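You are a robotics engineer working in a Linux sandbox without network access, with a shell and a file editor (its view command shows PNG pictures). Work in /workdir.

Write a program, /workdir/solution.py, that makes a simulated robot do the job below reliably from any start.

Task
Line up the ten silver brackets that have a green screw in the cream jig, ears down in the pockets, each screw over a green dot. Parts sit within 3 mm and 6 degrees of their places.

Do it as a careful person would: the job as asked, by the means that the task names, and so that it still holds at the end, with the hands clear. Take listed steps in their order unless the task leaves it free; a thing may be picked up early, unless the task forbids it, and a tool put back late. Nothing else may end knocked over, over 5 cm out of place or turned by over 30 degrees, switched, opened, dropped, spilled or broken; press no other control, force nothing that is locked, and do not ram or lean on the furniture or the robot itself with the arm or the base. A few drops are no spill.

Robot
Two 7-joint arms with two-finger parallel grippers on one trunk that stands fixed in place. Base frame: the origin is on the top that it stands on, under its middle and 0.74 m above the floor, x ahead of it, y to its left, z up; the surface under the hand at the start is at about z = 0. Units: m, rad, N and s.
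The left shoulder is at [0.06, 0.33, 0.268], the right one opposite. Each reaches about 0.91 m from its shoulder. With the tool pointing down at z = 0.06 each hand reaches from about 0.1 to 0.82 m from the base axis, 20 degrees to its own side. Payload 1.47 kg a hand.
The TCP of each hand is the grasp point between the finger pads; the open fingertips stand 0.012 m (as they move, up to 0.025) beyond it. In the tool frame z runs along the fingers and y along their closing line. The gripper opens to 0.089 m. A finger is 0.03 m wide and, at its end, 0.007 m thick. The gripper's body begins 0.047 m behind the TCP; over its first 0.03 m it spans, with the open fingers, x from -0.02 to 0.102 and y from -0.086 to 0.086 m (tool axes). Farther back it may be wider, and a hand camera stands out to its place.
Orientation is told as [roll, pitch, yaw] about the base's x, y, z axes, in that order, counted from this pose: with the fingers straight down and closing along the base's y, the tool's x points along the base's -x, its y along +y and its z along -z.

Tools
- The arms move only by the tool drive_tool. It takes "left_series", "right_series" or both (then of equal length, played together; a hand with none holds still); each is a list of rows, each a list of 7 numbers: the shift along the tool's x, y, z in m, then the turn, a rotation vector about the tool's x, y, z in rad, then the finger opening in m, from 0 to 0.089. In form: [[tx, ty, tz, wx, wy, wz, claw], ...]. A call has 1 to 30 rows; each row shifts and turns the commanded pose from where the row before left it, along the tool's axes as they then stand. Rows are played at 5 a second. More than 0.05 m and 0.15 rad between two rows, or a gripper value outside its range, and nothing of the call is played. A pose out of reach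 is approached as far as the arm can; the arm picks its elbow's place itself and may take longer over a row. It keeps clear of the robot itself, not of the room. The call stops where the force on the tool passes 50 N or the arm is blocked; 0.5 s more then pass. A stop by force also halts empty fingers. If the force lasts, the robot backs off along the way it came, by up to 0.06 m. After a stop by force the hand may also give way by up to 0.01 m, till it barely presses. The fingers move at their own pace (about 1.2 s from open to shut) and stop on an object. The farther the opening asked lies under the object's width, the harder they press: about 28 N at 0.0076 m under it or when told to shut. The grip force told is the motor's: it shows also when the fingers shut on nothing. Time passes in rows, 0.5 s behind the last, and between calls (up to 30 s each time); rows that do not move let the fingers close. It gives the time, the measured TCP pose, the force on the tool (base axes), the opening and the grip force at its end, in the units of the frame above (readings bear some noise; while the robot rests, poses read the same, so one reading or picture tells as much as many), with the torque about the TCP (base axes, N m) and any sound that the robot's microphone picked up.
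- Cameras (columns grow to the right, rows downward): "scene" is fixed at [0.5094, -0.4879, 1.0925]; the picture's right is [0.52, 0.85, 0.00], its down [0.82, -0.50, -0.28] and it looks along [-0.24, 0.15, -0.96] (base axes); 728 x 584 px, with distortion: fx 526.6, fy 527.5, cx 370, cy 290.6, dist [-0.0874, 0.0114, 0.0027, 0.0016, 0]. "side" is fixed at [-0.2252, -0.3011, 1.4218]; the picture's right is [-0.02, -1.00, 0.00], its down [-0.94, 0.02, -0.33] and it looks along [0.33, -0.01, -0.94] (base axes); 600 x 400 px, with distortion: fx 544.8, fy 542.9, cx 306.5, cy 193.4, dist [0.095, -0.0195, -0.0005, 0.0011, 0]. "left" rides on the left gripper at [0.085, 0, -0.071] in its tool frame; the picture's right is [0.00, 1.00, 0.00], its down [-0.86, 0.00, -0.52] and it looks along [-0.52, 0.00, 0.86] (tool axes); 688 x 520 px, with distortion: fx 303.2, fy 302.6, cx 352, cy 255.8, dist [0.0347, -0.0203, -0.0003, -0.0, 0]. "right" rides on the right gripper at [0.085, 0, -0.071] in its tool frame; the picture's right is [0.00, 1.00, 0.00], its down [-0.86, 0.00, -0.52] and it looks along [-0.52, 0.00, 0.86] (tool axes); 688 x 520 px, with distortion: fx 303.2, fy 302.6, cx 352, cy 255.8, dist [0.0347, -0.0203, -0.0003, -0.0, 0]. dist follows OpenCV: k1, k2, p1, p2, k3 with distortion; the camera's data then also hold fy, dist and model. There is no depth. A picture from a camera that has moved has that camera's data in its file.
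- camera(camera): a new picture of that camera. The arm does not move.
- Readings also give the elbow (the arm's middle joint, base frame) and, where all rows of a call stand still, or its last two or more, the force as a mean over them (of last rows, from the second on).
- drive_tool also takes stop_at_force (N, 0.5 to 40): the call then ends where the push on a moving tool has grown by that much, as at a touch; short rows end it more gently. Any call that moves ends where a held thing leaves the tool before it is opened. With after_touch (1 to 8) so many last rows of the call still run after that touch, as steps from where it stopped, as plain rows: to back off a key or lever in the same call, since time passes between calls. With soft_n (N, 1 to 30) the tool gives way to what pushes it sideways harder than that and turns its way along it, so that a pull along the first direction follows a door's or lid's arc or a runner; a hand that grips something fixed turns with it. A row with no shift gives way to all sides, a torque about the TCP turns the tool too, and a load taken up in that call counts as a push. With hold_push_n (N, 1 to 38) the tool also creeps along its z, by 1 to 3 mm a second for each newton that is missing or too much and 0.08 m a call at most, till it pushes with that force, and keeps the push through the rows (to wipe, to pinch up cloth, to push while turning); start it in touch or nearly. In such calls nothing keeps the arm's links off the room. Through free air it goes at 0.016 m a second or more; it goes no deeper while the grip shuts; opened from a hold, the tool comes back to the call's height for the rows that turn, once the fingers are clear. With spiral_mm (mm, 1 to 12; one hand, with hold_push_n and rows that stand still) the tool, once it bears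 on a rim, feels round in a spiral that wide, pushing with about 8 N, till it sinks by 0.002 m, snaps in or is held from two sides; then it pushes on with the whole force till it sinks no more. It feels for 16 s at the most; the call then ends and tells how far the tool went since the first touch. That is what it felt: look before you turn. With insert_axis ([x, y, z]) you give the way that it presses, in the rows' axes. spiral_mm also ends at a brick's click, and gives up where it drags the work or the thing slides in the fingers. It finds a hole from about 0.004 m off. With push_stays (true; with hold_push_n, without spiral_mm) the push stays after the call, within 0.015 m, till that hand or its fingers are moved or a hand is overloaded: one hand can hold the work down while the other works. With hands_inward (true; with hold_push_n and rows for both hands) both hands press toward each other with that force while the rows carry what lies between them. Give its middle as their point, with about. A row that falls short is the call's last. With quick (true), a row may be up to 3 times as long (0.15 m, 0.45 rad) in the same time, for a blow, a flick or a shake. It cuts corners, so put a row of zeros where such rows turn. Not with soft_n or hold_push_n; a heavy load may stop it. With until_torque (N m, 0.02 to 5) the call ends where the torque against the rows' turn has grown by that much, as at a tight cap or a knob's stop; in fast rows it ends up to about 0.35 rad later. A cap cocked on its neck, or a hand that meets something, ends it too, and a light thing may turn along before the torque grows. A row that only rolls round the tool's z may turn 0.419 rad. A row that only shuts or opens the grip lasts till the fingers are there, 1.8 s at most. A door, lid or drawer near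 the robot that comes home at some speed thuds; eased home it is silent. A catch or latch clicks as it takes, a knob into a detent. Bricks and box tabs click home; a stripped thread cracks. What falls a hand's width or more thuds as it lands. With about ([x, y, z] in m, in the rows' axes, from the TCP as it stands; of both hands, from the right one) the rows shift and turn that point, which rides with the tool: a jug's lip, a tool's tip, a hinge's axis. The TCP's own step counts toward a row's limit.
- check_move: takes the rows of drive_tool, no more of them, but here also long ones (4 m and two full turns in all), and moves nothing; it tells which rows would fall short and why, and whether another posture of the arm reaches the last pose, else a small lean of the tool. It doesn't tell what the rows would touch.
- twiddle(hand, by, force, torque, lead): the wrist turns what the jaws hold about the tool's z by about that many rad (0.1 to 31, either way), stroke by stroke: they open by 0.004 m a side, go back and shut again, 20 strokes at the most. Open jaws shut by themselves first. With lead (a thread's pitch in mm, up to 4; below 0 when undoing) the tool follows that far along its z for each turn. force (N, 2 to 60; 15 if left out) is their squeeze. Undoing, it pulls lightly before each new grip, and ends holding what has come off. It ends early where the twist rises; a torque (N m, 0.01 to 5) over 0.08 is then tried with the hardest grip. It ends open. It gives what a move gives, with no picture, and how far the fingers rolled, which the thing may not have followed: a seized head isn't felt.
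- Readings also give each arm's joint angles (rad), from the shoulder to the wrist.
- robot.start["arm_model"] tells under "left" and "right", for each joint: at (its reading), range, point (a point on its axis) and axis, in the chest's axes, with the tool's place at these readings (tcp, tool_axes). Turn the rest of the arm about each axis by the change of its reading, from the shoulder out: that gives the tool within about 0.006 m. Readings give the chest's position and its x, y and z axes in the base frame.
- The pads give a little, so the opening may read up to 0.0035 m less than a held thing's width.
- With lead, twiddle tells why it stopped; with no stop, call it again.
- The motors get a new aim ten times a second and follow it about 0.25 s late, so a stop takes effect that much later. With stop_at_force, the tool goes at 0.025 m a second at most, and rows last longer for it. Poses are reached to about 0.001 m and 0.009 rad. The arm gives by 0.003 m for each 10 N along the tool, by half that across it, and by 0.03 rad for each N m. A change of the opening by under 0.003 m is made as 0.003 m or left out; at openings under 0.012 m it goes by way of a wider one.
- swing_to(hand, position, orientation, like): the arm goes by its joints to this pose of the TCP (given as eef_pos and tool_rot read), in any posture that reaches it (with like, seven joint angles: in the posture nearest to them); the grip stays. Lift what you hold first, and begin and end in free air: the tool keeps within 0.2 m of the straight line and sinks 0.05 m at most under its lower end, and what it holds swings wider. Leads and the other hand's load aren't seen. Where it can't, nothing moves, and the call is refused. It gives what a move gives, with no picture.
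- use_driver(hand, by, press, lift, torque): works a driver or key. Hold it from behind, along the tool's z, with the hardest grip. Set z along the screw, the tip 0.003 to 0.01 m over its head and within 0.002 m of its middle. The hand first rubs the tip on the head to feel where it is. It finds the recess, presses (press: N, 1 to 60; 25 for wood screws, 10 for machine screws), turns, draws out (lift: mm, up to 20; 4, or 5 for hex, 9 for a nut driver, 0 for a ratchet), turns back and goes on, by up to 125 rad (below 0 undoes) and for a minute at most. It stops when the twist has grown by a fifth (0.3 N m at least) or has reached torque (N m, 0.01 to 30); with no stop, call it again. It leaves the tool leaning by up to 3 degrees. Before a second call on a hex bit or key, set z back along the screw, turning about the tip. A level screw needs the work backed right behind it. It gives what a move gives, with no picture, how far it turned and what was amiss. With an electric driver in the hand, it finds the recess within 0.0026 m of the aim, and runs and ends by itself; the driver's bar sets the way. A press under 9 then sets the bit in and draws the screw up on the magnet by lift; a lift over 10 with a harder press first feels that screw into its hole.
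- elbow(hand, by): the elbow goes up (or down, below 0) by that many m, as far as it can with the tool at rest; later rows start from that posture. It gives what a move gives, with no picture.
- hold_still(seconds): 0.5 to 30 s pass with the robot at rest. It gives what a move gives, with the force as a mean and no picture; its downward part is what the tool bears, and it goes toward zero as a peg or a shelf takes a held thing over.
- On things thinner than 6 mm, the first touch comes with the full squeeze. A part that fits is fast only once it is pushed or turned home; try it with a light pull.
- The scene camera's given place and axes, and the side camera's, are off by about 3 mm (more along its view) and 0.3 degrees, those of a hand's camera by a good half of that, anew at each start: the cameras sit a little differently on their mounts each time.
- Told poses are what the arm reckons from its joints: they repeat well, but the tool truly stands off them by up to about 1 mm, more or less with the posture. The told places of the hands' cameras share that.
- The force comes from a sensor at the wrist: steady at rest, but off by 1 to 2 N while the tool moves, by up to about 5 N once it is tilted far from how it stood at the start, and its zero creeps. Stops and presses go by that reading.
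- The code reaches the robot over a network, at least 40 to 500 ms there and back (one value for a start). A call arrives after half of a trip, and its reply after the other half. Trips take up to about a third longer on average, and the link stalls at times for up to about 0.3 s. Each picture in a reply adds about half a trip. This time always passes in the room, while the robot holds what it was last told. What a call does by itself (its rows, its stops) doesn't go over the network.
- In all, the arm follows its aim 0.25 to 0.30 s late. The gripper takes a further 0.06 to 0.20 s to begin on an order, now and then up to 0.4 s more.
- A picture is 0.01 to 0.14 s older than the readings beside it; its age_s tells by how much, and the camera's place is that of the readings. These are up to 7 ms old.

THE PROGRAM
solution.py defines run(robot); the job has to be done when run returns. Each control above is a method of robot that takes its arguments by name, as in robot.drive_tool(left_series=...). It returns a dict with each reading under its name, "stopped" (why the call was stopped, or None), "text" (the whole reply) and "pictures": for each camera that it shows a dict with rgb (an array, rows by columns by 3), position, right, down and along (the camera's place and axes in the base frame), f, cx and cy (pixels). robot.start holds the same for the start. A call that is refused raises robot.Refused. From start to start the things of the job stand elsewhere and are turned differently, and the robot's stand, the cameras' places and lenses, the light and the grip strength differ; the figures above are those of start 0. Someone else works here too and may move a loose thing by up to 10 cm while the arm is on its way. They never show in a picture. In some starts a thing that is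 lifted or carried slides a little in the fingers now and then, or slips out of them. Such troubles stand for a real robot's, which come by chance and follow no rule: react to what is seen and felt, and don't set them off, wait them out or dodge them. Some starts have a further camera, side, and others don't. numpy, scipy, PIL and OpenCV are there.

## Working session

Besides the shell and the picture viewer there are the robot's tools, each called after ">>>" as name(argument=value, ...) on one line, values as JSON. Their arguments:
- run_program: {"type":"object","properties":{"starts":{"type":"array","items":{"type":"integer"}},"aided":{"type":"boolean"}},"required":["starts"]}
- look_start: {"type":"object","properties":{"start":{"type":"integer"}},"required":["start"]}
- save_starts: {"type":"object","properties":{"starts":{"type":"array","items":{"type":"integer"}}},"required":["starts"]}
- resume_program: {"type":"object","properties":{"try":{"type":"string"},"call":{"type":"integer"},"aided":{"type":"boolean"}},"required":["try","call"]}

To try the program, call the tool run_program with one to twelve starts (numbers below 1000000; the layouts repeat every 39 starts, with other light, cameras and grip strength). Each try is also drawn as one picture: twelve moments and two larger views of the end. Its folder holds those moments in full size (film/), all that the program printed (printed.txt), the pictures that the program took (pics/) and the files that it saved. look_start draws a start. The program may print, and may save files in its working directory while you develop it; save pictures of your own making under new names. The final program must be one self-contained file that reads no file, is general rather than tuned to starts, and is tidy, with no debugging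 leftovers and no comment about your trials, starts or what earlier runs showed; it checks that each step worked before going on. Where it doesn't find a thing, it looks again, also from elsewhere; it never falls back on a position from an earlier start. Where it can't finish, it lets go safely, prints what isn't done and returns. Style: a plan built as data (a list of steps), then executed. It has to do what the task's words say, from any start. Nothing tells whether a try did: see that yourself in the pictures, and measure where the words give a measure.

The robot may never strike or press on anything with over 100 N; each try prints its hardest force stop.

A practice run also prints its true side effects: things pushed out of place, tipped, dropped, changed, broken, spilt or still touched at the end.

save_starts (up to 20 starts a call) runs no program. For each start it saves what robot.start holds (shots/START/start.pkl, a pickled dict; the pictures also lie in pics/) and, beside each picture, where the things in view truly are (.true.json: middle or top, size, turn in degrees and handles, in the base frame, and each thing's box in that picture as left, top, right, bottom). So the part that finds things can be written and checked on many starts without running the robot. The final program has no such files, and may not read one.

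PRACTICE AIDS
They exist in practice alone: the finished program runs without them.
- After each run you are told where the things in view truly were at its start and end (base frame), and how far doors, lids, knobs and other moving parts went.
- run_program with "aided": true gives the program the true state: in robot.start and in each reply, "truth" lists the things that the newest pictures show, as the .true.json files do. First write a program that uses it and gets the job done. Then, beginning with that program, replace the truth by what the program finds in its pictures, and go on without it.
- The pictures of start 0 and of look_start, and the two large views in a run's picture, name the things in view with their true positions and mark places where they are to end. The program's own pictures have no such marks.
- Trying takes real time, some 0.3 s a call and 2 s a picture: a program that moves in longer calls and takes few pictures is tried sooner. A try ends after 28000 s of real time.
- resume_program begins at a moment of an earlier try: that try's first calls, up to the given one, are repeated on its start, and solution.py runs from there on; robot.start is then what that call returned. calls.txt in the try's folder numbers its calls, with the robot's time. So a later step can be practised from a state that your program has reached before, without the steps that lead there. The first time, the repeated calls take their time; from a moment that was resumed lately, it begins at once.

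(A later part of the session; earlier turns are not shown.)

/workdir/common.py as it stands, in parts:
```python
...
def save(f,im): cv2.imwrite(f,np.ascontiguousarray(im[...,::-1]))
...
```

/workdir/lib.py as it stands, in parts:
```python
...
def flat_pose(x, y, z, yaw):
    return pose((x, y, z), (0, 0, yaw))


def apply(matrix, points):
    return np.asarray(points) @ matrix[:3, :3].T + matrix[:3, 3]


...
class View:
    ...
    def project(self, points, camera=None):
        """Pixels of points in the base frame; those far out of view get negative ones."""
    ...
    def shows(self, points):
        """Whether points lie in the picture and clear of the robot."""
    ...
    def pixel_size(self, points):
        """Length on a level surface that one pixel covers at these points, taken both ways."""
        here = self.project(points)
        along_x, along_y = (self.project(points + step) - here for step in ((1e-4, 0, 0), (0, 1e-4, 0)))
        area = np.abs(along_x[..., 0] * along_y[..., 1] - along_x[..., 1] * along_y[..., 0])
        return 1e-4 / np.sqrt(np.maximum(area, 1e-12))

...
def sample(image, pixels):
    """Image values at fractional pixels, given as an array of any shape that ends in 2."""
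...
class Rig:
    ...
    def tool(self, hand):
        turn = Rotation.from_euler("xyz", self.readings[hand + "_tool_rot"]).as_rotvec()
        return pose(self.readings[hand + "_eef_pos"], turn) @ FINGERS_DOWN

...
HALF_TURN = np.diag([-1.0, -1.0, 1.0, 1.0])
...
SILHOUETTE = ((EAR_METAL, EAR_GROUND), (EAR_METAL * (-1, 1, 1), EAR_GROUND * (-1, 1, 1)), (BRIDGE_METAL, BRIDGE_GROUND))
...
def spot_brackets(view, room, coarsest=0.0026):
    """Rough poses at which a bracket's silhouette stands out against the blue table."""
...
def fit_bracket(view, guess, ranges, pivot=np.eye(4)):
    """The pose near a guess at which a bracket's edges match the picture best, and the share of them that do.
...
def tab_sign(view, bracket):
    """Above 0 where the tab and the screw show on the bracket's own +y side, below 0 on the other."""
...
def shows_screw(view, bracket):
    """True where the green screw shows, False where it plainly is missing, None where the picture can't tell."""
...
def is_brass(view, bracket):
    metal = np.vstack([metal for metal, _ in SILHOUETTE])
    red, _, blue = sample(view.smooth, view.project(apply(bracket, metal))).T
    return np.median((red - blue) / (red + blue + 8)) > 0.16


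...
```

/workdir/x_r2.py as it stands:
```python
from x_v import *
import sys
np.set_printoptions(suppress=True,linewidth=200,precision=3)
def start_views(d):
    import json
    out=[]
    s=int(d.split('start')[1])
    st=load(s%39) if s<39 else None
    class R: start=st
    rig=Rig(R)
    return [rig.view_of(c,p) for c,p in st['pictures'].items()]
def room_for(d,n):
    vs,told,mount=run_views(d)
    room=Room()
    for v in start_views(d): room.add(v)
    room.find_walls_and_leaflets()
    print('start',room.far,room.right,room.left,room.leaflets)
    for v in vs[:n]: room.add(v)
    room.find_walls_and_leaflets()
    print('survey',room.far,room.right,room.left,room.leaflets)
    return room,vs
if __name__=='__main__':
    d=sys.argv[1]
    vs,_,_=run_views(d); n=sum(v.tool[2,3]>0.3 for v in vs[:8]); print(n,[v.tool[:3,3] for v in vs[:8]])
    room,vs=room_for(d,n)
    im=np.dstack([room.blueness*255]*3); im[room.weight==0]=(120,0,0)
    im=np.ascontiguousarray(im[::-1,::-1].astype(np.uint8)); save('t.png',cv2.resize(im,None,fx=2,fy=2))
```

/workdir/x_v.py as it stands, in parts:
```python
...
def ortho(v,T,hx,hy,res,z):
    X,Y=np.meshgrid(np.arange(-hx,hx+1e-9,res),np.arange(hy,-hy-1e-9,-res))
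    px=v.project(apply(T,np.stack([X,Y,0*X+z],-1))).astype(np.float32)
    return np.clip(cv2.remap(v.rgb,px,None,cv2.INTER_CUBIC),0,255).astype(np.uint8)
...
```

View /workdir/t.png

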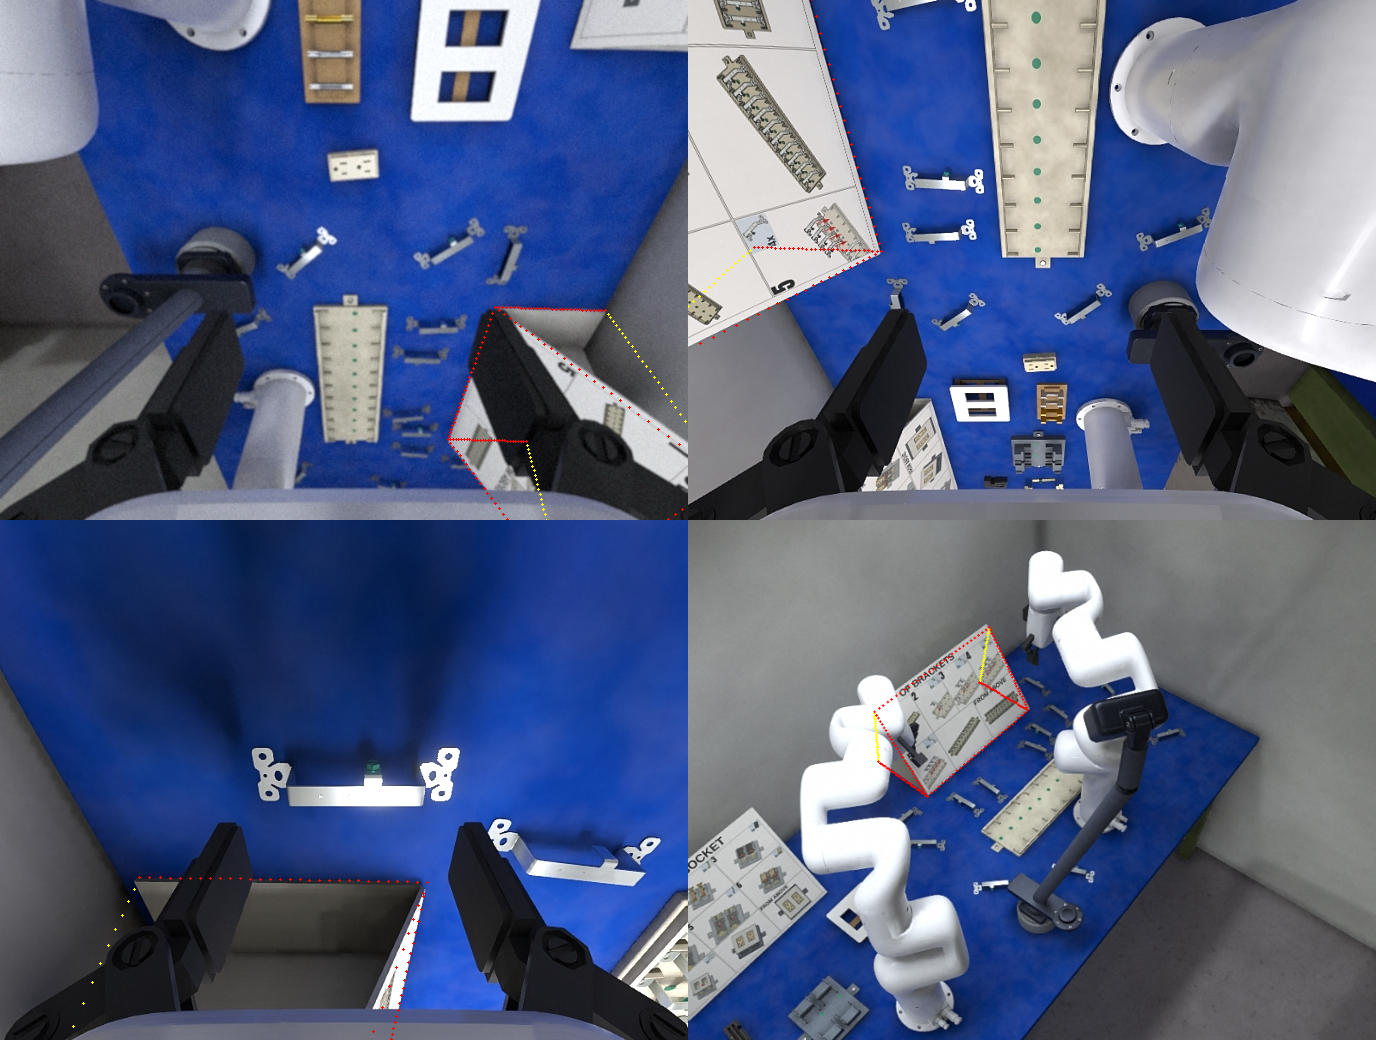

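```bash
cd /workdir; cat > x_log.py <<'EOF'
import sys,glob,re,pickle,numpy as np
for d in sorted(glob.glob(f'runs/{sys.argv[1]}_*')):
    print('==',d)
    for l in open(d+'/printed.txt'):
        l=l.rstrip()
        if not l or re.match(r'DBG (pic|hover|grip|held|down|seat|\d)|left_|right_',l) or 'changed by as much' in l: continue
        print('  ',l[:230])
EOF
python3 x_log.py 012 | awk '/start7/{s=1} /start8/{s=0} !s' | head -60; grep -h "DBG held\|DBG down\|DBG seat" runs/012_start[1-68]/printed.txt | sed 's/stopped in.*got//' | paste - - - | sed 's/DBG //g; s/  */ /g' | cut -c1-200 | head -80
```

```text
== runs/012_start1
   DBG swing right True [ 0.92 -0.1  -0.55  2.82 -0.36 -0.01  2.3 ] [ 1.24  0.02 -0.99  2.77 -0.7  -0.3   2.53] [ 0.93  0.01 -0.66  2.78 -0.65 -0.29  2.48] 0.02 None 0.0804 [ 0.4522 -0.1356  0.1039]
   DBG swing right True [ 1.42  0.08 -1.25  2.74 -0.87 -0.53  2.58] [ 1.82  0.27 -1.53  2.79 -1.3  -0.84  2.7 ] [ 1.83  0.19 -1.54  2.8  -1.29 -0.77  2.66] 0.022 None 0.0804 [ 0.327  -0.0471  0.1242]
   seat bracket 3 of 10: the bracket does not lie as it was seen before
   DBG failure at [ 0.4807 -0.3548  0.0689] time: 174.9
   seat bracket 6 of 10: the left arm has no room to go down
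   DBG failure at [0.1344 0.0729 0.0725] time: 292.8
   le
   All ten brackets lie in their pockets.
== runs/012_start2
   All ten brackets lie in their pockets.
== runs/012_start3
   DBG swing right True [-0.19 -0.14  0.19  2.33 -0.01  0.23 -0.68] [ 0.12  0.02 -0.13  2.31 -0.42 -0.11 -0.65] [-0.19  0.02  0.18  2.31 -0.44 -0.11 -0.64] 0.023 None 0.08 [ 0.6571 -0.2935  0.2863]
   seat bracket 4 of 10: the bracket does not lie as it was seen before
   DBG failure at [ 0.2187 -0.3795  0.0691] time: 182.2
   seat bracket 5 of 10: the right arm has no room to go down
   DBG failure at [ 0.3628 -0.4847  0.0683] time: 244.6
   DBG swing left True [ 1.98 -0.59  0.84  2.56  2.5  -0.96 -1.72] [ 1.79 -1.05  0.76  2.41  2.46 -0.89 -1.55] [ 2.19 -0.79  0.67  2.48  2.12 -1.17 -1.19] 0.094 None 0.0672 [-0.0632  0.1127  0.4717]
   All ten brackets lie in their pockets.
== runs/012_start4
   All ten brackets lie in their pockets.
== runs/012_start5
   DBG swing left True [ 0.45  0.04  0.5   2.52 -0.03  0.58  0.57] [ 0.06  0.01  0.89  2.47 -0.    0.66  1.33] [0.46 0.01 0.48 2.47 0.   0.65 1.32] 0.029 None 0.0889 [0.2974 0.0025 0.0923]
   DBG swing left True [0.46 0.01 0.48 2.47 0.   0.65 1.32] [-0.34 -0.02  1.28  2.42  0.03  0.73  2.08] [ 0.46 -0.01  0.48  2.42  0.01  0.72  2.1 ] 0.058 None 0.0889 [ 0.3061 -0.001   0.11  ]
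   DBG swing left True [ 0.46 -0.01  0.48  2.42  0.01  0.72  2.1 ] [ 0.06 -0.01  0.88  2.42  0.02  0.73  2.09] [ 0.46 -0.01  0.48  2.42  0.01  0.73  2.1 ] 0.029 None 0.0889 [ 0.3061 -0.0011  0.1109]
   DBG swing left True [ 0.46 -0.01  0.48  2.42  0.01  0.73  2.1 ] [-0.14 -0.02  1.08  2.42  0.02  0.73  2.09] [ 0.46 -0.01  0.48  2.42  0.01  0.73  2.1 ] 0.043 None 0.0889 [ 0.3061 -0.0011  0.1108]
   DBG swing left True [ 0.46 -0.01  0.48  2.42  0.01  0.73  2.1 ] [ 0.14 -0.01  0.8   2.42  0.02  0.73  2.09] [ 0.46 -0.01  0.48  2.42  0.01  0.73  2.09] 0.023 None 0.0889 [ 0.3059 -0.0011  0.112 ]
   DBG swing left True [ 0.46 -0.01  0.48  2.42  0.01  0.73  2.09] [-0.02 -0.02  0.96  2.42  0.02  0.73  2.09] [ 0.46 -0.01  0.48  2.42  0.01  0.73  2.09] 0.035 None 0.0889 [ 0.3059 -0.0011  0.1119]
   DBG swing left True [ 0.46 -0.01  0.48  2.42  0.01  0.73  2.09] [ 0.11 -0.02  0.82  2.42  0.02  0.73  2.09] [ 0.46 -0.01  0.48  2.42  0.01  0.73  2.09] 0.024 None 0.0889 [ 0.3059 -0.0011  0.1119]
   DBG swing left True [ 0.46 -0.01  0.48  2.42  0.01  0.73  2.09] [-0.   -0.02  0.93  2.42  0.02  0.73  2.09] [ 0.46 -0.01  0.48  2.42  0.01  0.73  2.09] 0.033 None 0.0889 [ 0.3059 -0.0011  0.1119]
   DBG swing left True [ 0.46 -0.01  0.48  2.42  0.01  0.73  2.09] [ 0.05 -0.01  0.88  2.42  0.01  0.73  2.29] [ 0.45 -0.01  0.48  2.42  0.01  0.72  2.3 ] 0.029 None 0.0889 [ 0.3063 -0.0013  0.1107]
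   DBG swing left True [ 0.45 -0.01  0.48  2.42  0.01  0.72  2.3 ] [-0.36 -0.01  1.29  2.42  0.01  0.73  2.49] [ 0.45 -0.    0.48  2.42  0.    0.72  2.5 ] 0.059 None 0.0889 [ 0.3067 -0.0015  0.1094]
   DBG swing left True [ 0.45 -0.01  0.48  2.42  0.    0.72  2.5 ] [ 0.04 -0.01  0.89  2.42  0.01  0.72  2.5 ] [ 0.45 -0.01  0.48  2.42  0.    0.72  2.5 ] 0.029 None 0.0889 [ 0.3067 -0.0016  0.1105]
   DBG swing left True [ 0.45 -0.01  0.48  2.42  0.    0.72  2.5 ] [-0.16 -0.01  1.09  2.42  0.01  0.73  2.49] [ 0.45 -0.01  0.48  2.42  0.    0.72  2.5 ] 0.045 None 0.0889 [ 0.3067 -0.0016  0.1105]
   DBG swing left True [ 0.45 -0.01  0.48  2.42  0.    0.72  2.5 ] [ 0.13 -0.01  0.8   2.42  0.01  0.73  2.5 ] [ 0.45 -0.01  0.48  2.42  0.    0.72  2.5 ] 0.023 None 0.0889 [ 0.3067 -0.0016  0.1105]
   DBG swing left True [ 0.45 -0.01  0.48  2.42  0.    0.72  2.5 ] [-0.04 -0.01  0.97  2.42  0.01  0.73  2.49] [ 0.45 -0.01  0.48  2.42  0.    0.72  2.5 ] 0.036 None 0.0889 [ 0.3067 -0.0016  0.1105]
   DBG swing left True [ 0.45 -0.01  0.48  2.42  0.    0.72  2.5 ] [ 0.1  -0.01  0.83  2.42  0.01  0.73  2.5 ] [ 0.45 -0.01  0.48  2.42  0.    0.72  2.5 ] 0.025 None 0.0889 [ 0.3067 -0.0016  0.1105]
   DBG swing left True [ 0.45 -0.01  0.48  2.42  0.    0.72  2.5 ] [-0.01 -0.01  0.94  2.42  0.01  0.73  2.49] [ 0.45 -0.01  0.48  2.42  0.    0.72  2.5 ] 0.034 None 0.0889 [ 0.3067 -0.0016  0.1105]
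   DBG swing left True [ 0.45 -0.01  0.48  2.42  0.    0.72  2.5 ] [ 0.09 -0.03  0.84  2.42  0.05  0.73  2.6 ] [ 0.45 -0.02  0.48  2.42  0.03  0.73  2.62] 0.025 None 0.0889 [ 0.3078 -0.0041  0.1182]
   DBG drv stop [ 0.  -0.2 -0.6] [0.  0.  0.3] stopped in row 3 (left hand): the held thing left the tool; the commanded pose is now the measured one [-0.2, 0.2, -0.3] 0.0565
   seat bracket 5 of 10: the bracket left the fingers as it was lifted
   DBG failure at [0.515  0.3845 0.0696] time: 303.8
   DBG swing right True [-0.85 -1.06  0.71  1.82 -0.95  0.36 -0.87] [-1.19 -1.1   1.05  1.81 -1.26 -0.21 -1.11] [-0.81 -0.46  1.29  1.81 -1.86  0.43 -1.09] 0.148 None 0.0799 [0.5701 0.0329 0.5758]
   DBG swing right True [-1.72 -1.13  1.5   2.49 -1.9  -1.26 -0.14] [-1.68 -1.21  1.41  2.69 -1.88 -1.32  0.35] [-1.66 -1.13  1.41  2.68 -1.92 -1.25  0.38] 0.022 None 0.0677 [ 0.2998 -0.2865  0.069 ]
   DBG swing right True [-1.66 -1.11  1.4   2.69 -1.92 -1.23  0.39] [-1.23 -0.99  1.13  2.74 -1.8  -1.32 -0.18] [-1.18 -0.91  1.11  2.73 -1.84 -1.23 -0.15] 0.023 None 0.0803 [ 0.3084 -0.1635  0.1481]
   DBG swing right True [-1.18 -0.91  1.11  2.73 -1.84 -1.23 -0.15] [-0.81 -0.88  0.86  2.78 -1.67 -1.41 -0.74] [-0.74 -0.83  0.81  2.78 -1.7  -1.33 -0.73] 0.022 None 0.0803 [ 0.2591 -0.066   0.2411]
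   DBG swing right True [-0.74 -0.83  0.81  2.78 -1.7  -1.33 -0.73] [-0.54 -1.13  1.12  2.75 -1.86 -1.39 -1.37] [-0.49 -1.04  1.1   2.74 -1.91 -1.3  -1.34] 0.025 None 0.0803 [ 0.1389 -0.07    0.1382]
   DBG swing right True [-0.49 -1.04  1.1   2.74 -1.91 -1.3  -1.34] [-0.27 -1.39  1.38  2.73 -2.06 -1.36 -2.01] [-0.25 -1.28  1.39  2.72 -2.1  -1.28 -1.95] 0.029 None 0.0803 [ 0.0886 -0.1491  0.0724]
   DBG swing right True [-1.08 -0.89  1.11  2.58 -2.36 -1.   -2.34] [-1.38 -1.36  1.43  2.53 -2.   -1.3  -2.31] [-1.38 -1.26  1.45  2.52 -2.06 -1.22 -2.26] 0.026 None 0.0673 [ 0.2992 -0.2415  0.0716]
   All ten brackets lie in their pockets.
== runs/012_start6
   seat bracket 5 of 10: the right arm has no room to go down
   DBG failure at [ 0.2497 -0.3771  0.069 ] time: 206.4
   DBG swing right True [ 1.14 -0.18 -0.87  2.52  1.01 -0.96 -0.18] [ 1.43  0.02 -1.04  2.45  0.18 -0.97 -0.23] [ 1.13  0.01 -0.74  2.45  0.18 -0.97 -0.23] 0.021 None 0.0795 [ 0.6001 -0.1512  0.4355]
   DBG swing right False [ 1.46  0.14 -0.78  2.22  1.57  0.16  0.17] [ 1.63 -0.05 -1.03  2.45  2.16 -0.21  1.32] [ 1.46  0.14 -0.78  2.22  1.57  0.16  0.17] 0.228 None 0.0673 [ 0.5334 -0.0029  0.2091]
   DBG swing right False [ 1.45  0.14 -0.78  2.22  1.57  0.16  0.17] [ 1.52  0.04 -0.88  2.33  1.86 -0.03  0.74] [ 1.45  0.14 -0.78  2.22  1.57  0.16  0.17] 0.126 None 0.0673 [ 0.5338 -0.0028  0.2089]
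   seat bracket 9 of 10: no further bracket with a green screw was found
   DBG failure at [ 0.2502 -0.4916  0.3396] time: 675.4
   seat bracket 9 of 10: no further bracket with a green screw was found
   DBG failure at [ 0.2503 -0.681   0.3397] time: 1081.7
held 0.77 [ 0.7 0. -0.3] [-0. -3.8 -0. ] jig [-0.2 0.2 0.1] [0 2 3 4]	down 0.0015 [-0.1, 0.3, 0.5] 0.0672	seat 0.88 [-0.5 -0.3 1.1] [ 0.4 -0.4 -0.3]
held 0.81 [1.1 0.1 0.1] [ 0. -6.9 -0. ] jig [ 0.1 -0.5 -0. ] [2 1 0]	down 0.0026 [-0.2, 0.3, 0.4] 0.0672	seat 0.51 [-1.4 -4.7 -1.6] [-5.5 1.7 -1.8]
held 0.78 [ 0.8 0.1 -0.3] [ 0. -3.3 -0. ] jig [-0.1 -0. -0. ] [2 4 5 6]	down 0.0016 None [0.4, -0.1, 2.0] 0.0672	seat 0.92 [0. 0.1 1. ] [ 0.5 -0.3 -0.2]
held 0.78 [-0.6 0.1 1.3] [-0. -0.2 -0. ] jig [0.1 0.4 0.2] [1 4 5 6 7]	down 0.0002 None [1.8, -0.1, -0.1] 0.0111	seat 0.66 [-0.7 0.3 0. ] [-0.1 0.8 -0.1]
held 0.88 [ 1. 0.4 -0.7] [ 0. -5.7 -0. ] jig [ 0.2 -0. 0.1] [7 8 9]	down 0.002 [-0.2, -0.1, -0.1] 0.0672	seat 0.84 [0.7 0.2 1. ] [0.9 0.2 0.4]
held 0.73 [-0.9 0.3 1.5] [-0. 1.8 0. ] jig [ 1.4 -0.7 1.1] [8 6 5]	down -0.0002 None [-0.2, 0.2, 0.3] 0.0675	seat 0.59 [0.7 0. 1.1] [-0.6 0.2 -0.7]
held 0.77 [-0.2 0.1 0.8] [-0. -3.6 0. ] jig [-0.2 -0.4 -0.1] [5 6 7 9]	down 0.0012 [-0.1, -0.4, 0.4] 0.0675	seat 0.89 [-0.1 -0.3 0.7] [ 0.3 -0.8 -0.8]
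held 0.69 [0.4 0.1 0.1] [ 0. -4.6 0. ] jig [-0.2 0.2 -0.4] [4 5 6 8 9]	down 0.002 [-0.2, -0.1, 0.2] 0.0672	seat 0.87 [-0.7 -0.1 1. ] [ 0.4 -0.7 -0.5]
held 0.8 [0.4 0.3 0.5] [-0. -4.2 0. ] jig [ 0.1 -0.3 0.2] [4 5 7 8]	down 0.0019 [-0.5, -0.3, 0.7] 0.0672	seat 0.93 [0.2 0.2 1.2] [ 0.4 -0.2 -0.2]
held 0.68 [1.1 0.1 1.2] [ 0. 0.9 -0. ] jig [-0.3 1.2 -0.5] [4 3]	down -0.0002 None [-0.4, -0.3, 0.0] 0.0672	seat 0.57 [-0.1 0.9 0.9] [-0.3 -0.7 0.9]
held 0.79 [ 0.3 -0. -0.1] [ 0. -3.9 0. ] jig [ 0.5 0.1 -0. ] [0 2 3 4]	down 0.0017 [-0.2, -0.2, 0.7] 0.0672	seat 0.94 [ 0.1 -0. 1.3] [ 0.2 -0.1 -0.3]
held 0.76 [ 1. 0.1 -0.4] [ 0. -5.4 0. ] jig [-0.2 -0.1 0.2] [2 1]	down 0.0027 [-0.1, -0.2, 0.5] 0.0672	seat 0.59 [0.4 0.5 1.4] [-1.9 -0.5 -0. ]
held 0.81 [ 0.9 -0. -0.3] [ 0. -2.4 -0. ] jig [-0.2 0.2 0.1] [0 1 2 3 4 5 6]	down 0.0021 [0.0, -0.2, 0.1] 0.0115	seat 0.67 [ 1.4 0.5 -0. ] [-0. 0.3 -0. ]
held 0.87 [-0.5 -0.1 1.6] [0. 2.3 0. ] jig [ 0.3 -0.1 0.4] [3 5]	down 0.0005 None [0.0, 0.8, 0.4] 0.0672	seat 0.87 [-0.2 0.4 0.8] [ 0.5 -0.4 -0.4]
held 0.75 [ 0.3 -0. 0.3] [-0. -3.6 0. ] jig [-0.2 -0. 0.1] [4 6 7 8]	down 0.0011 [0.4, 0.4, 0.8] 0.0675	seat 0.9 [-0.7 0.2 0.6] [ 0.3 -0.3 -0.2]
held 0.78 [1.5 0.2 0.6] [ 0. -3.6 0. ] jig [-0.2 -0.1 -0.2] [5 7 8 9]	down 0.0015 [-0.2, 0.5, 1.3] 0.0672	seat 0.96 [0.6 0.6 0.8] [ 0.4 -0.2 -0.1]
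held 0.85 [ 1.7 0.4 -0.5] [ 0. -6.2 -0. ] jig [-0.3 0.1 -0.1] [7 8 9]	down 0.0024 [0.4, 0.1, 0.1] 0.0672	seat 0.82 [0.4 0.4 0.7] [0.8 0.1 0.3]
held 0.77 [ 0.1 0.2 -1.5] [-0. -5.9 0. ] jig [ 0.3 0.4 -0.4] [6 7 8]	down 0.0032 [0.3, 0.5, 0.7] 0.0672	seat 0.72 [ 0. -0.1 1.1] [ 1.8 -0.4 -0.2]
held 0.72 [0.5 0.1 0.3] [ 0. -4.8 0. ] jig [ 0.1 -0. -0.1] [6 7 9]	down 0.0023 [0.6, -0.7, -0.2] 0.0672	seat 0.77 [ 0.3 -0.1 1.2] [1.3 0. 0.2]
held 0.61 [ 1.8 0. -1.4] [ -0. -10.3 0. ] jig [-0. -0.4 0.6] [6 5]	down 0.0049 [0.1, -0.2, -0.1] 0.0672	seat 0.61 [ 0. -0.7 2. ] [-6.2 0.2 -0.5]
held 0.77 [0.5 0.1 0.8] [-0. -2.9 -0. ] jig [ 0. 0.2 -0. ] [0 2 3]	down 0.0014 None [-1.1, -0.6, 2.7] 0.0676	seat 0.95 [ 0.6 -0.2 0.9] [0.2 0. 0.5]
held 0.76 [ 1.4 -0.2 0.8] [ 0. -4.1 -0. ] jig [ 0.3 -0.1 -0.3] [1 3 4]	down 0.0018 [-0.4, -0.2, 0.2] 0.0676	seat 0.93 [-0.8 0.2 1.1] [ 0.2 -0.5 -0.2]
held 0.81 [ 0.8 0.1 -0. ] [ 0. -3.6 0. ] jig [-0.4 0.2 0. ] [2 4 5]	down 0.0021 [-0.3, -0.3, 0.1] 0.0672	seat 0.95 [0.4 0.2 1.2] [ 0.3 -0.2 -0.1]
held 0.82 [0.5 0.1 0.6] [-0. -4.2 0. ] jig [-0.3 -0.2 0.1] [3 5 6]	down 0.0018 [0.1, -0.3, -0.1] 0.0672	seat 0.91 [ 0.3 -0. 0.9] [ 0.3 -0.3 -0.5]
held 0.87 [-0.1 0. -0.3] [ 0. -4.1 0. ] jig [ 0.3 -0.1 0.1] [4 6 7]	down 0.0017 [-0.2, -0.3, 0.1] 0.0672	seat 0.94 [-0.5 -0.1 1.2] [ 0.2 -0.3 -0.4]
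held 0.81 [ 1. 0.1 -1. ] [ 0. -5.3 -0. ] jig [ 0. -0.1 0.1] [7 8 9]	down 0.0023 [0.5, 0.4, 0.6] 0.0672	seat 0.86 [ 0.6 -0.1 1.1] [0.8 0.1 0.1]
held 0.86 [-0.2 -0.1 2. ] [-0. 2.5 0. ] jig [ 0.2 -0.3 -0.1] [8 6 5]	down 0.0004 None [0.1, 0.5, 0.2] 0.0672	seat 0.68 [1. 0.7 1.3] [ 1.2 1.8 -0.9]
held 0.81 [-0. -0. -0.] [-0. -4.8 0. ] jig [-0.1 -0.1 -0.1] [5 6 7 9]	down 0.002 [0.1, 0.3, 1.0] 0.0672	seat 0.91 [-0.2 0.2 1. ] [ 0.4 -0.1 -0.3]
held 0.73 [ 0.6 0. -0.5] [-0. -4.8 0. ] jig [-0. -0. 0.] [6]	down 0.0026 [-0.1, 0.2, 1.2] 0.0672	seat 0.85 [-0.1 -0.1 1.2] [-1.2 -0.5 0.4]
held 0.86 [ 0.7 0.1 -0.3] [ 0. -4.2 -0. ] jig [-0. 0. 0.2] [5 7 8]	down 0.0018 [-1.0, -0.5, 1.1] 0.0672	seat 0.95 [0.5 0.6 0.7] [0.4 0.1 0.1]
held 0.79 [ 0.9 -0.1 -0.1] [ 0. -5.6 -0. ] jig [-0.3 -0.1 -0.2] [1 0]	down 0.0031 [0.2, -0.2, 0.8] 0.0673	seat 0.71 [ 0.9 -0.2 1.4] [-1.6 -0.1 0.2]
held 0.82 [0.7 0.1 0.2] [ 0. -3.8 0. ] jig [-0.2 0.2 0.3] [1 3 4 5]	down 0.0014 [0.0, 0.3, 1.0] 0.0676	seat 0.92 [0.6 0.4 1. ] [ 0.4 -0. 0. ]
held 0.73 [ 0.3 -0.2 -0.4] [-0. -3.9 -0. ] jig [-0.5 -0.2 -0.5] [2 4 5 6]	down 0.0017 [0.5, -0.6, 1.5] 0.0673	seat 0.92 [-0.4 0.4 1. ] [ 0.4 -0.2 -0.2]
held 0.81 [0.3 0.4 0.8] [ 0. -3.9 0. ] jig [ 0. -0.2 0.1] [3 5 6 7]	down 0.002 [0.0, -0.6, 1.7] 0.0676	seat 0.95 [0.1 0.5 0.9] [ 0.6 -0.1 -0.2]
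held 0.74 [-0.6 0. -0.4] [ 0. 0.8 -0. ] jig [ 0.2 0.6 -0.1] [5 4]	down 0.0009 [0.2, -0.4, 0.8] 0.0676	seat 0.58 [0.2 0.8 1.5] [-2.5 -0.6 0.2]
held 0.72 [ 0.5 -0.2 -0.8] [ 0. -5.5 0. ] jig [ 0.5 -0.1 0.1] [6 5]	down 0.0024 [0.1, -0.9, 3.6] 0.0676	seat 0.64 [-0.8 1.3 3.3] [-1.5 0.3 0.2]
held 0.77 [-0.4 -0.1 0.5] [-0. -5.4 -0. ] jig [-0.3 -0.1 -0. ] [7 6]	down 0.0025 [0.3, -0.1, 0.7] 0.0673	seat 0.65 [0.2 0.4 1.4] [-2. -0.3 0.1]
held 0.73 [ 1.9 -0.3 -0.8] [ 0. -4.5 -0. ] jig [-0.5 0.1 0.1] [9 8]	down 0.0017 None [0.4, 0.5, 4.5] 0.0676	seat 0.61 [1. 0.3 1.4] [-1.8 0.6 -0.6]
held 0.79 [-0.5 0.1 0.4] [-0. 0.7 0. ] jig [ 0.4 -0.1 -0.3] [7 8]	down 0.0005 None [0.3, 0.1, -0.3] 0.0673	seat 0.91 [ 0.1 -0.4 1.4] [ 0.7 -0.5 -0.5]
held 0.73 [0.6 0.1 0.1] [-0. -3.3 -0. ] jig [ 0.1 0.2 -0.3] [7 9]	down 0.0015 [0.4, 0.1, 0.9] 0.0673	seat 0.85 [ 0.8 -0. 1.4] [ 0.4 -0.2 -0.3]
held 0.81 [ 1.6 -0. 0.1] [-0. -5.4 -0. ] jig [0.4 0. 0.2] [7 8 9]	down 0.0025 [-0.3, -0.2, 0.8] 0.0677	seat 0.85 [ 0.8 -0.5 0.6] [ 0.7 -0. 0.1]
held 0.75 [ 0.7 -0.1 0. ] [-0. -5.5 0. ] jig [-0.2 -0.1 -0.1] [6 7 8]	down 0.0023 [-0.3, -0.1, -0.2] 0.0673	seat 0.81 [-0.6 0.2 1. ] [ 1.8 -0.5 -0.3]
held 0.87 [ 0.2 -0.2 1. ] [-0. 1.5 -0. ] jig [-0.5 0.6 0.5] [7 4 3 2]	down -0.0001 None [-0.3, 0.0, 0.6] 0.0673	seat 0.64 [ 0.2 -0.1 1. ] [-1.9 -0.5 0.2]
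held 0.69 [ 1.2 0.2 -0.9] [ 0. -7.1 -0. ] jig [ 0.2 -0.5 -0.3] [4 5 6 8 9]	down 0.0031 [-0.4, 0.5, 0.2] 0.0673	seat 0.94 [0.3 0.3 0.7] [ 0.4 -0.1 -0.1]
held 0.64 [ 1.6 -0.1 5.5] [-0. -1.5 -0. ] jig [0.1 0.2 0. ] [3 4 5 7 8]	down 0.002 None [0.2, 0.6, 1.9] 0.0673	seat 0.95 [0.4 0.3 0.9] [ 0.5 -0.2 -0.2]
held 0.81 [ 0.9 0.2 -1.3] [ 0. -7.1 -0. ] jig [-1.2 0.5 -0. ] [2 1 0]	down 0.0033 [0.2, 0.4, 0.2] 0.0673	seat 0.65 [-0. -0.4 1.5] [-1.6 -0.4 0.4]
held 0.85 [-1.2 0. 4.7] [ 0. 4.2 -0. ] jig [-0.1 -0.2 0.2] [1 3]	down 0.0003 None [0.1, 0.7, 0.2] 0.0673	seat 0.94 [ 0.2 -0.9 1. ] [ 0.8 -0.3 0.1]
held 0.81 [ 0.4 0.1 -0.2] [-0. -3.9 0. ] jig [-0. -0.5 -0.8] [2 4 5]	down 0.0024 [0.7, 0.3, 1.5] 0.0673	seat 0.94 [0.1 0.1 1.4] [ 0.4 -0.1 -0.1]
held 0.54 [ 1.5 -0.4 -1.1] [ 0. -5.7 0. ] jig [-0.4 0.4 0.3] [3 4]	down 0.0023 [0.7, 0.9, 1.6] 0.0673	seat 0.69 [-0.4 -0.2 0.9] [ 0.9 -0.5 -0.6]
held 0.73 [ 1.2 -0.1 -0.2] [ 0. -5.5 0. ] jig [ 0.9 -0. 0.1] [4]	down 0.0022 [0.3, 0.4, 0.3] 0.0673	seat 0.6 [-1.3 -0.1 3. ] [-4.5 -1.6 1.4]
held 0.76 [-0.1 -0.2 1.5] [-0. 6.3 0. ] jig [-0.1 -0.1 -0.4] [0 1 2 3 4]	down 0.0009 None [-0.1, 0.1, -1.2] 0.0115	seat 0.69 [ 0.7 -0.2 -0.1] [-0.2 0.3 -0.4]
held 0.78 [0.8 0.2 0.2] [ 0. -3.6 0. ] jig [0. 0.2 0.2] [1 3 4]	down 0.0016 [0.3, -0.1, 0.2] 0.0673	seat 0.93 [ 0.7 -0.1 0.8] [ 0.1 -0.1 -0.1]
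held 0.8 [-0.1 0.1 0.5] [ 0. 0.2 -0. ] jig [ 0.4 -0. 0.3] [5 4 3 6]	down 0.0003 None [-0.2, -0.2, -0.1] 0.0112	seat 0.75 [-0.5 0.3 -0.9] [ 0.2 0.5 -0. ]
held 0.83 [0.3 0.1 1. ] [ 0. -0.3 0. ] jig [ 0.1 -0.2 -0.3] [7 6 5 4]	down 0.0007 None [0.0, -0.1, -0.1] 0.0112	seat 0.72 [ 0.2 0. -0.1] [0. 0.1 0.3]
held 0.8 [ 1.5 0.3 -1.2] [ 0. -3.6 -0. ] jig [-0.1 0.2 -0.2] [4 6 7]	held 0.82 [ 0.6 0.3 -0.4] [-0. -4.3 -0. ] jig [0.2 0.2 0.3] [6 7]	down 0.0174 [0.2, -0.7, 1.6] 0.0675
seat 0.75 [ 0.8 -0.4 0.7] [-0.4 0.7 0.7]	held 0.8 [0. 0.2 2.2] [-0. 0.2 0. ] jig [-0.1 -0.2 0.2] [8 7 6]	down -0.0 None [-1.8, 0.6, 0.1] 0.0673
seat 0.81 [0.1 0.6 0.7] [ 0.3 -0.2 0.1]	held 0.74 [ 1.2 0.1 -0.6] [-0. -4.8 -0. ] jig [ 0.2 0.3 -0.2] [8 7 6]	down 0.0021 [-0.4, -0.2, 0.4] 0.0673
seat 0.65 [-0.1 -0.3 1.6] [-1.2 -0.9 0.7]	held 0.75 [ 1.4 0.1 -0.2] [ 0. -4.4 0. ] jig [ 0.1 -0.3 0. ] [9 8 7]	down 0.0019 [-0.1, 0.0, 0.1] 0.0673
seat 0.72 [0.7 0.1 1.1] [-1.7 -0.2 0.1]	held 0.82 [ 0.9 -0. -1.5] [ 0. -5.6 -0. ] jig [ 0.2 0. -0.1] [2 1 0]	down 0.0025 [0.1, 0.1, 0.7] 0.0676
seat 0.66 [0.3 0.5 1.4] [-1.8 -0.3 0.4]	held 0.75 [-0.2 0.1 -0.8] [ 0. -5.6 0. ] jig [-0.2 0.3 0.2] [3 2 1]	down 0.0027 [-0.2, 0.3, 0.8] 0.0672
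seat 0.61 [ 0.2 -0.1 1.4] [-1.2 -0.4 0.2]	held 0.79 [ 0.9 -0.1 0.3] [-0. -3.7 0. ] jig [ 0. -0.2 0.1] [2 4 5]	down 0.0021 [-0.1, 0.4, 1.5] 0.0672
seat 0.97 [0.3 0.3 0.8] [ 0.2 -0.2 -0.1]	held 0.71 [ 1.3 0.1 -0.1] [-0. -4.6 -0. ] jig [-0.2 0.1 -0.1] [5 4 3]	down 0.0024 [-0.1, 0.3, 1.2] 0.0672
seat 0.61 [-0.1 -0.3 2. ] [-1.4 -0.5 0.3]	held 0.75 [ 1.2 -0.2 -0.1] [ 0. -5.2 -0. ] jig [-0. -0. -0.] [6 5 4]	down 0.0024 [0.3, 0.2, 1.9] 0.0672
seat 0.64 [ 0.6 -0.3 1.5] [-1.2 0.3 0. ]	held 0.79 [ 0.5 0.1 -0.2] [-0. 0.6 0. ] jig [0.1 0.1 0.1] [6 5 4]	down 0.0006 None [0.1, 0.4, 0.7] 0.0672
seat 0.51 [0.1 1.2 1.3] [-0.6 -0.5 0.9]	held 0.83 [ 0.8 -0.1 -0.3] [ 0. -5.6 0. ] jig [ 0. -0. -0.1] [7 8 9]	down 0.0025 [-0.5, 0.1, 0.9] 0.0672
seat 0.87 [-0. 0.2 1.5] [ 0.8 -0.3 -0.2]	held 0.69 [1.5 0. 0.2] [-0. -5.1 -0. ] jig [0.2 0.1 0. ] [6 7 8]	down 0.0021 [-0.5, 0.0, 0.0] 0.0672
seat 0.86 [0.2 0.2 1.1] [1. 0.1 0. ]	held 0.64 [ 0.8 -0.3 -1. ] [-0. -9.6 -0. ] jig [-0.6 0. -0.2] [7 6]	down 0.0042 [-0.9, -0.2, 0.3] 0.0672
seat 0.67 [ 0.6 -0.8 1.1] [-0.3 -0.3 0.4]	held 0.62 [-1.7 -0.3 1.8] [-0. 4.8 -0. ] jig [-0.1 -0.4 0.4] [3]	down 0.001 None [-0.1, -0.1, -0.2] 0.0112
seat 0.71 [1.2 0.1 1.1] [-0.2 -0.7 0.3]		
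```

```bash
cd /workdir && cat > x_r5.py <<'EOF'
from x_r2 import *
room,vs=room_for('012_start6',6)
B=flat_pose(0.274,-0.811,0,np.radians(-162))
ims=[]
for i,v in enumerate(vs[:120]):
    if v.shows(B[None,:3,3])[0] and v.pixel_size(B[:3,3])<0.003:
        sp=[g for g in spot_brackets(v,room) if np.linalg.norm(g[:2,3]-B[:2,3])<0.03]
        f,s=fit_bracket(v,B,(0.003,0.003,0.002,0,0,0.06))
        r,_,b=sample(v.smooth,v.project(apply(f,np.vstack([m for m,_ in SILHOUETTE])))).T
        print(i,v.tool[:3,3],v.pixel_size(B[:3,3]).round(4),len(sp),round(s,2),is_brass(v,f),np.median((r-b)/(r+b+8)).round(2),shows_screw(v,f),tab_sign(v,f).round(2))
        if len(ims)<4: ims.append(ortho(v,B,0.08,0.05,0.0004,0.01))
        if i>60: break
room,vs=room_for('012_start1',6)
B=flat_pose(0.136,0.069,0,np.radians(-171)); ims2=[]
for i,v in enumerate(vs[:52]):
    if v.shows(B[None,:3,3])[0] and v.pixel_size(B[:3,3])<0.0026:
        sp=[g for g in spot_brackets(v,room) if np.linalg.norm(g[:2,3]-B[:2,3])<0.03]
        f,s=fit_bracket(v,B,(0.003,0.003,0.002,0,0,0.06))
        f2,s2=fit_bracket(v,B@HALF_TURN,(0.003,0.003,0.002,0,0,0.06))
        print(i,v.tool[:3,3],v.pixel_size(B[:3,3]).round(4),len(sp),round(s,2),round(s2,2),shows_screw(v,f),shows_screw(v,f2),tab_sign(v,f).round(2),tab_sign(v,f2).round(2))
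        if v.pixel_size(B[:3,3])<0.0009: ims2.append(ortho(v,B,0.08,0.05,0.0004,0.01))
ims2=ims2[-8:]
while len(ims2)<8: ims2.append(0*ims2[0])
save('t.png',np.vstack([np.hstack(ims),np.hstack(ims2[:4]),np.hstack(ims2[4:])]))
EOF
python3 x_r5.py | grep -v "^ \[\|^start\|^survey"
```

```text
5 [ 0.25 -0.5   0.34] 0.0021 1 0.78 False -0.07 None 0.67
37 [ 0.383 -0.716  0.069] 0.0004 1 0.9 False -0.01 None 1.09
48 [ 0.25  -0.539  0.34 ] 0.002 1 0.78 False -0.06 None 0.83
54 [ 0.25  -0.576  0.34 ] 0.0019 1 0.79 False -0.05 None 0.85
60 [ 0.251 -0.569  0.34 ] 0.0019 1 0.79 False -0.05 None 0.84
67 [ 0.25  -0.648  0.34 ] 0.0017 1 0.83 False -0.05 None 1.05
1 [0.305 0.38  0.34 ] 0.0021 1 0.74 0.7 None None 0.54 -0.51
2 [0.305 0.16  0.34 ] 0.0015 1 0.81 0.77 None None 1.17 -1.16
3 [ 0.305 -0.26   0.34 ] 0.0022 1 0.71 0.66 True None 1.25 -1.21
8 [0.306 0.109 0.11 ] 0.0004 1 0.99 0.95 None None 0.0 0.0
9 [ 0.285 -0.102  0.07 ] 0.0008 1 0.88 0.85 True None 2.0 -2.0
12 [ 0.303 -0.091  0.11 ] 0.0013 1 0.79 0.74 True None 1.8 -1.84
35 [0.134 0.073 0.072] 0.0006 1 0.93 0.91 True None 1.76 -1.75
36 [0.151 0.082 0.16 ] 0.0009 1 0.95 0.91 True False 1.8 -1.8
37 [0.118 0.083 0.16 ] 0.0009 1 0.91 0.9 None False 1.56 -1.57
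38 [0.118 0.063 0.16 ] 0.0009 1 0.89 0.85 True False 1.86 -1.86
40 [0.299 0.128 0.072] 0.0007 0 0.93 0.9 None False 1.79 -1.81
41 [0.3   0.128 0.072] 0.0007 0 0.95 0.91 None False 1.77 -1.77
46 [0.301 0.053 0.07 ] 0.0006 1 0.99 0.95 None None 0.35 -0.35
47 [0.3   0.052 0.069] 0.0006 1 0.99 0.96 None None 0.63 -0.63
49 [0.3   0.012 0.069] 0.0007 1 0.98 0.92 True None 1.97 -1.97
50 [0.3   0.012 0.069] 0.0007 1 0.97 0.91 True None 1.98 -1.98
51 [0.135 0.073 0.072] 0.0006 1 0.93 0.9 None False 1.05 -1.05
```

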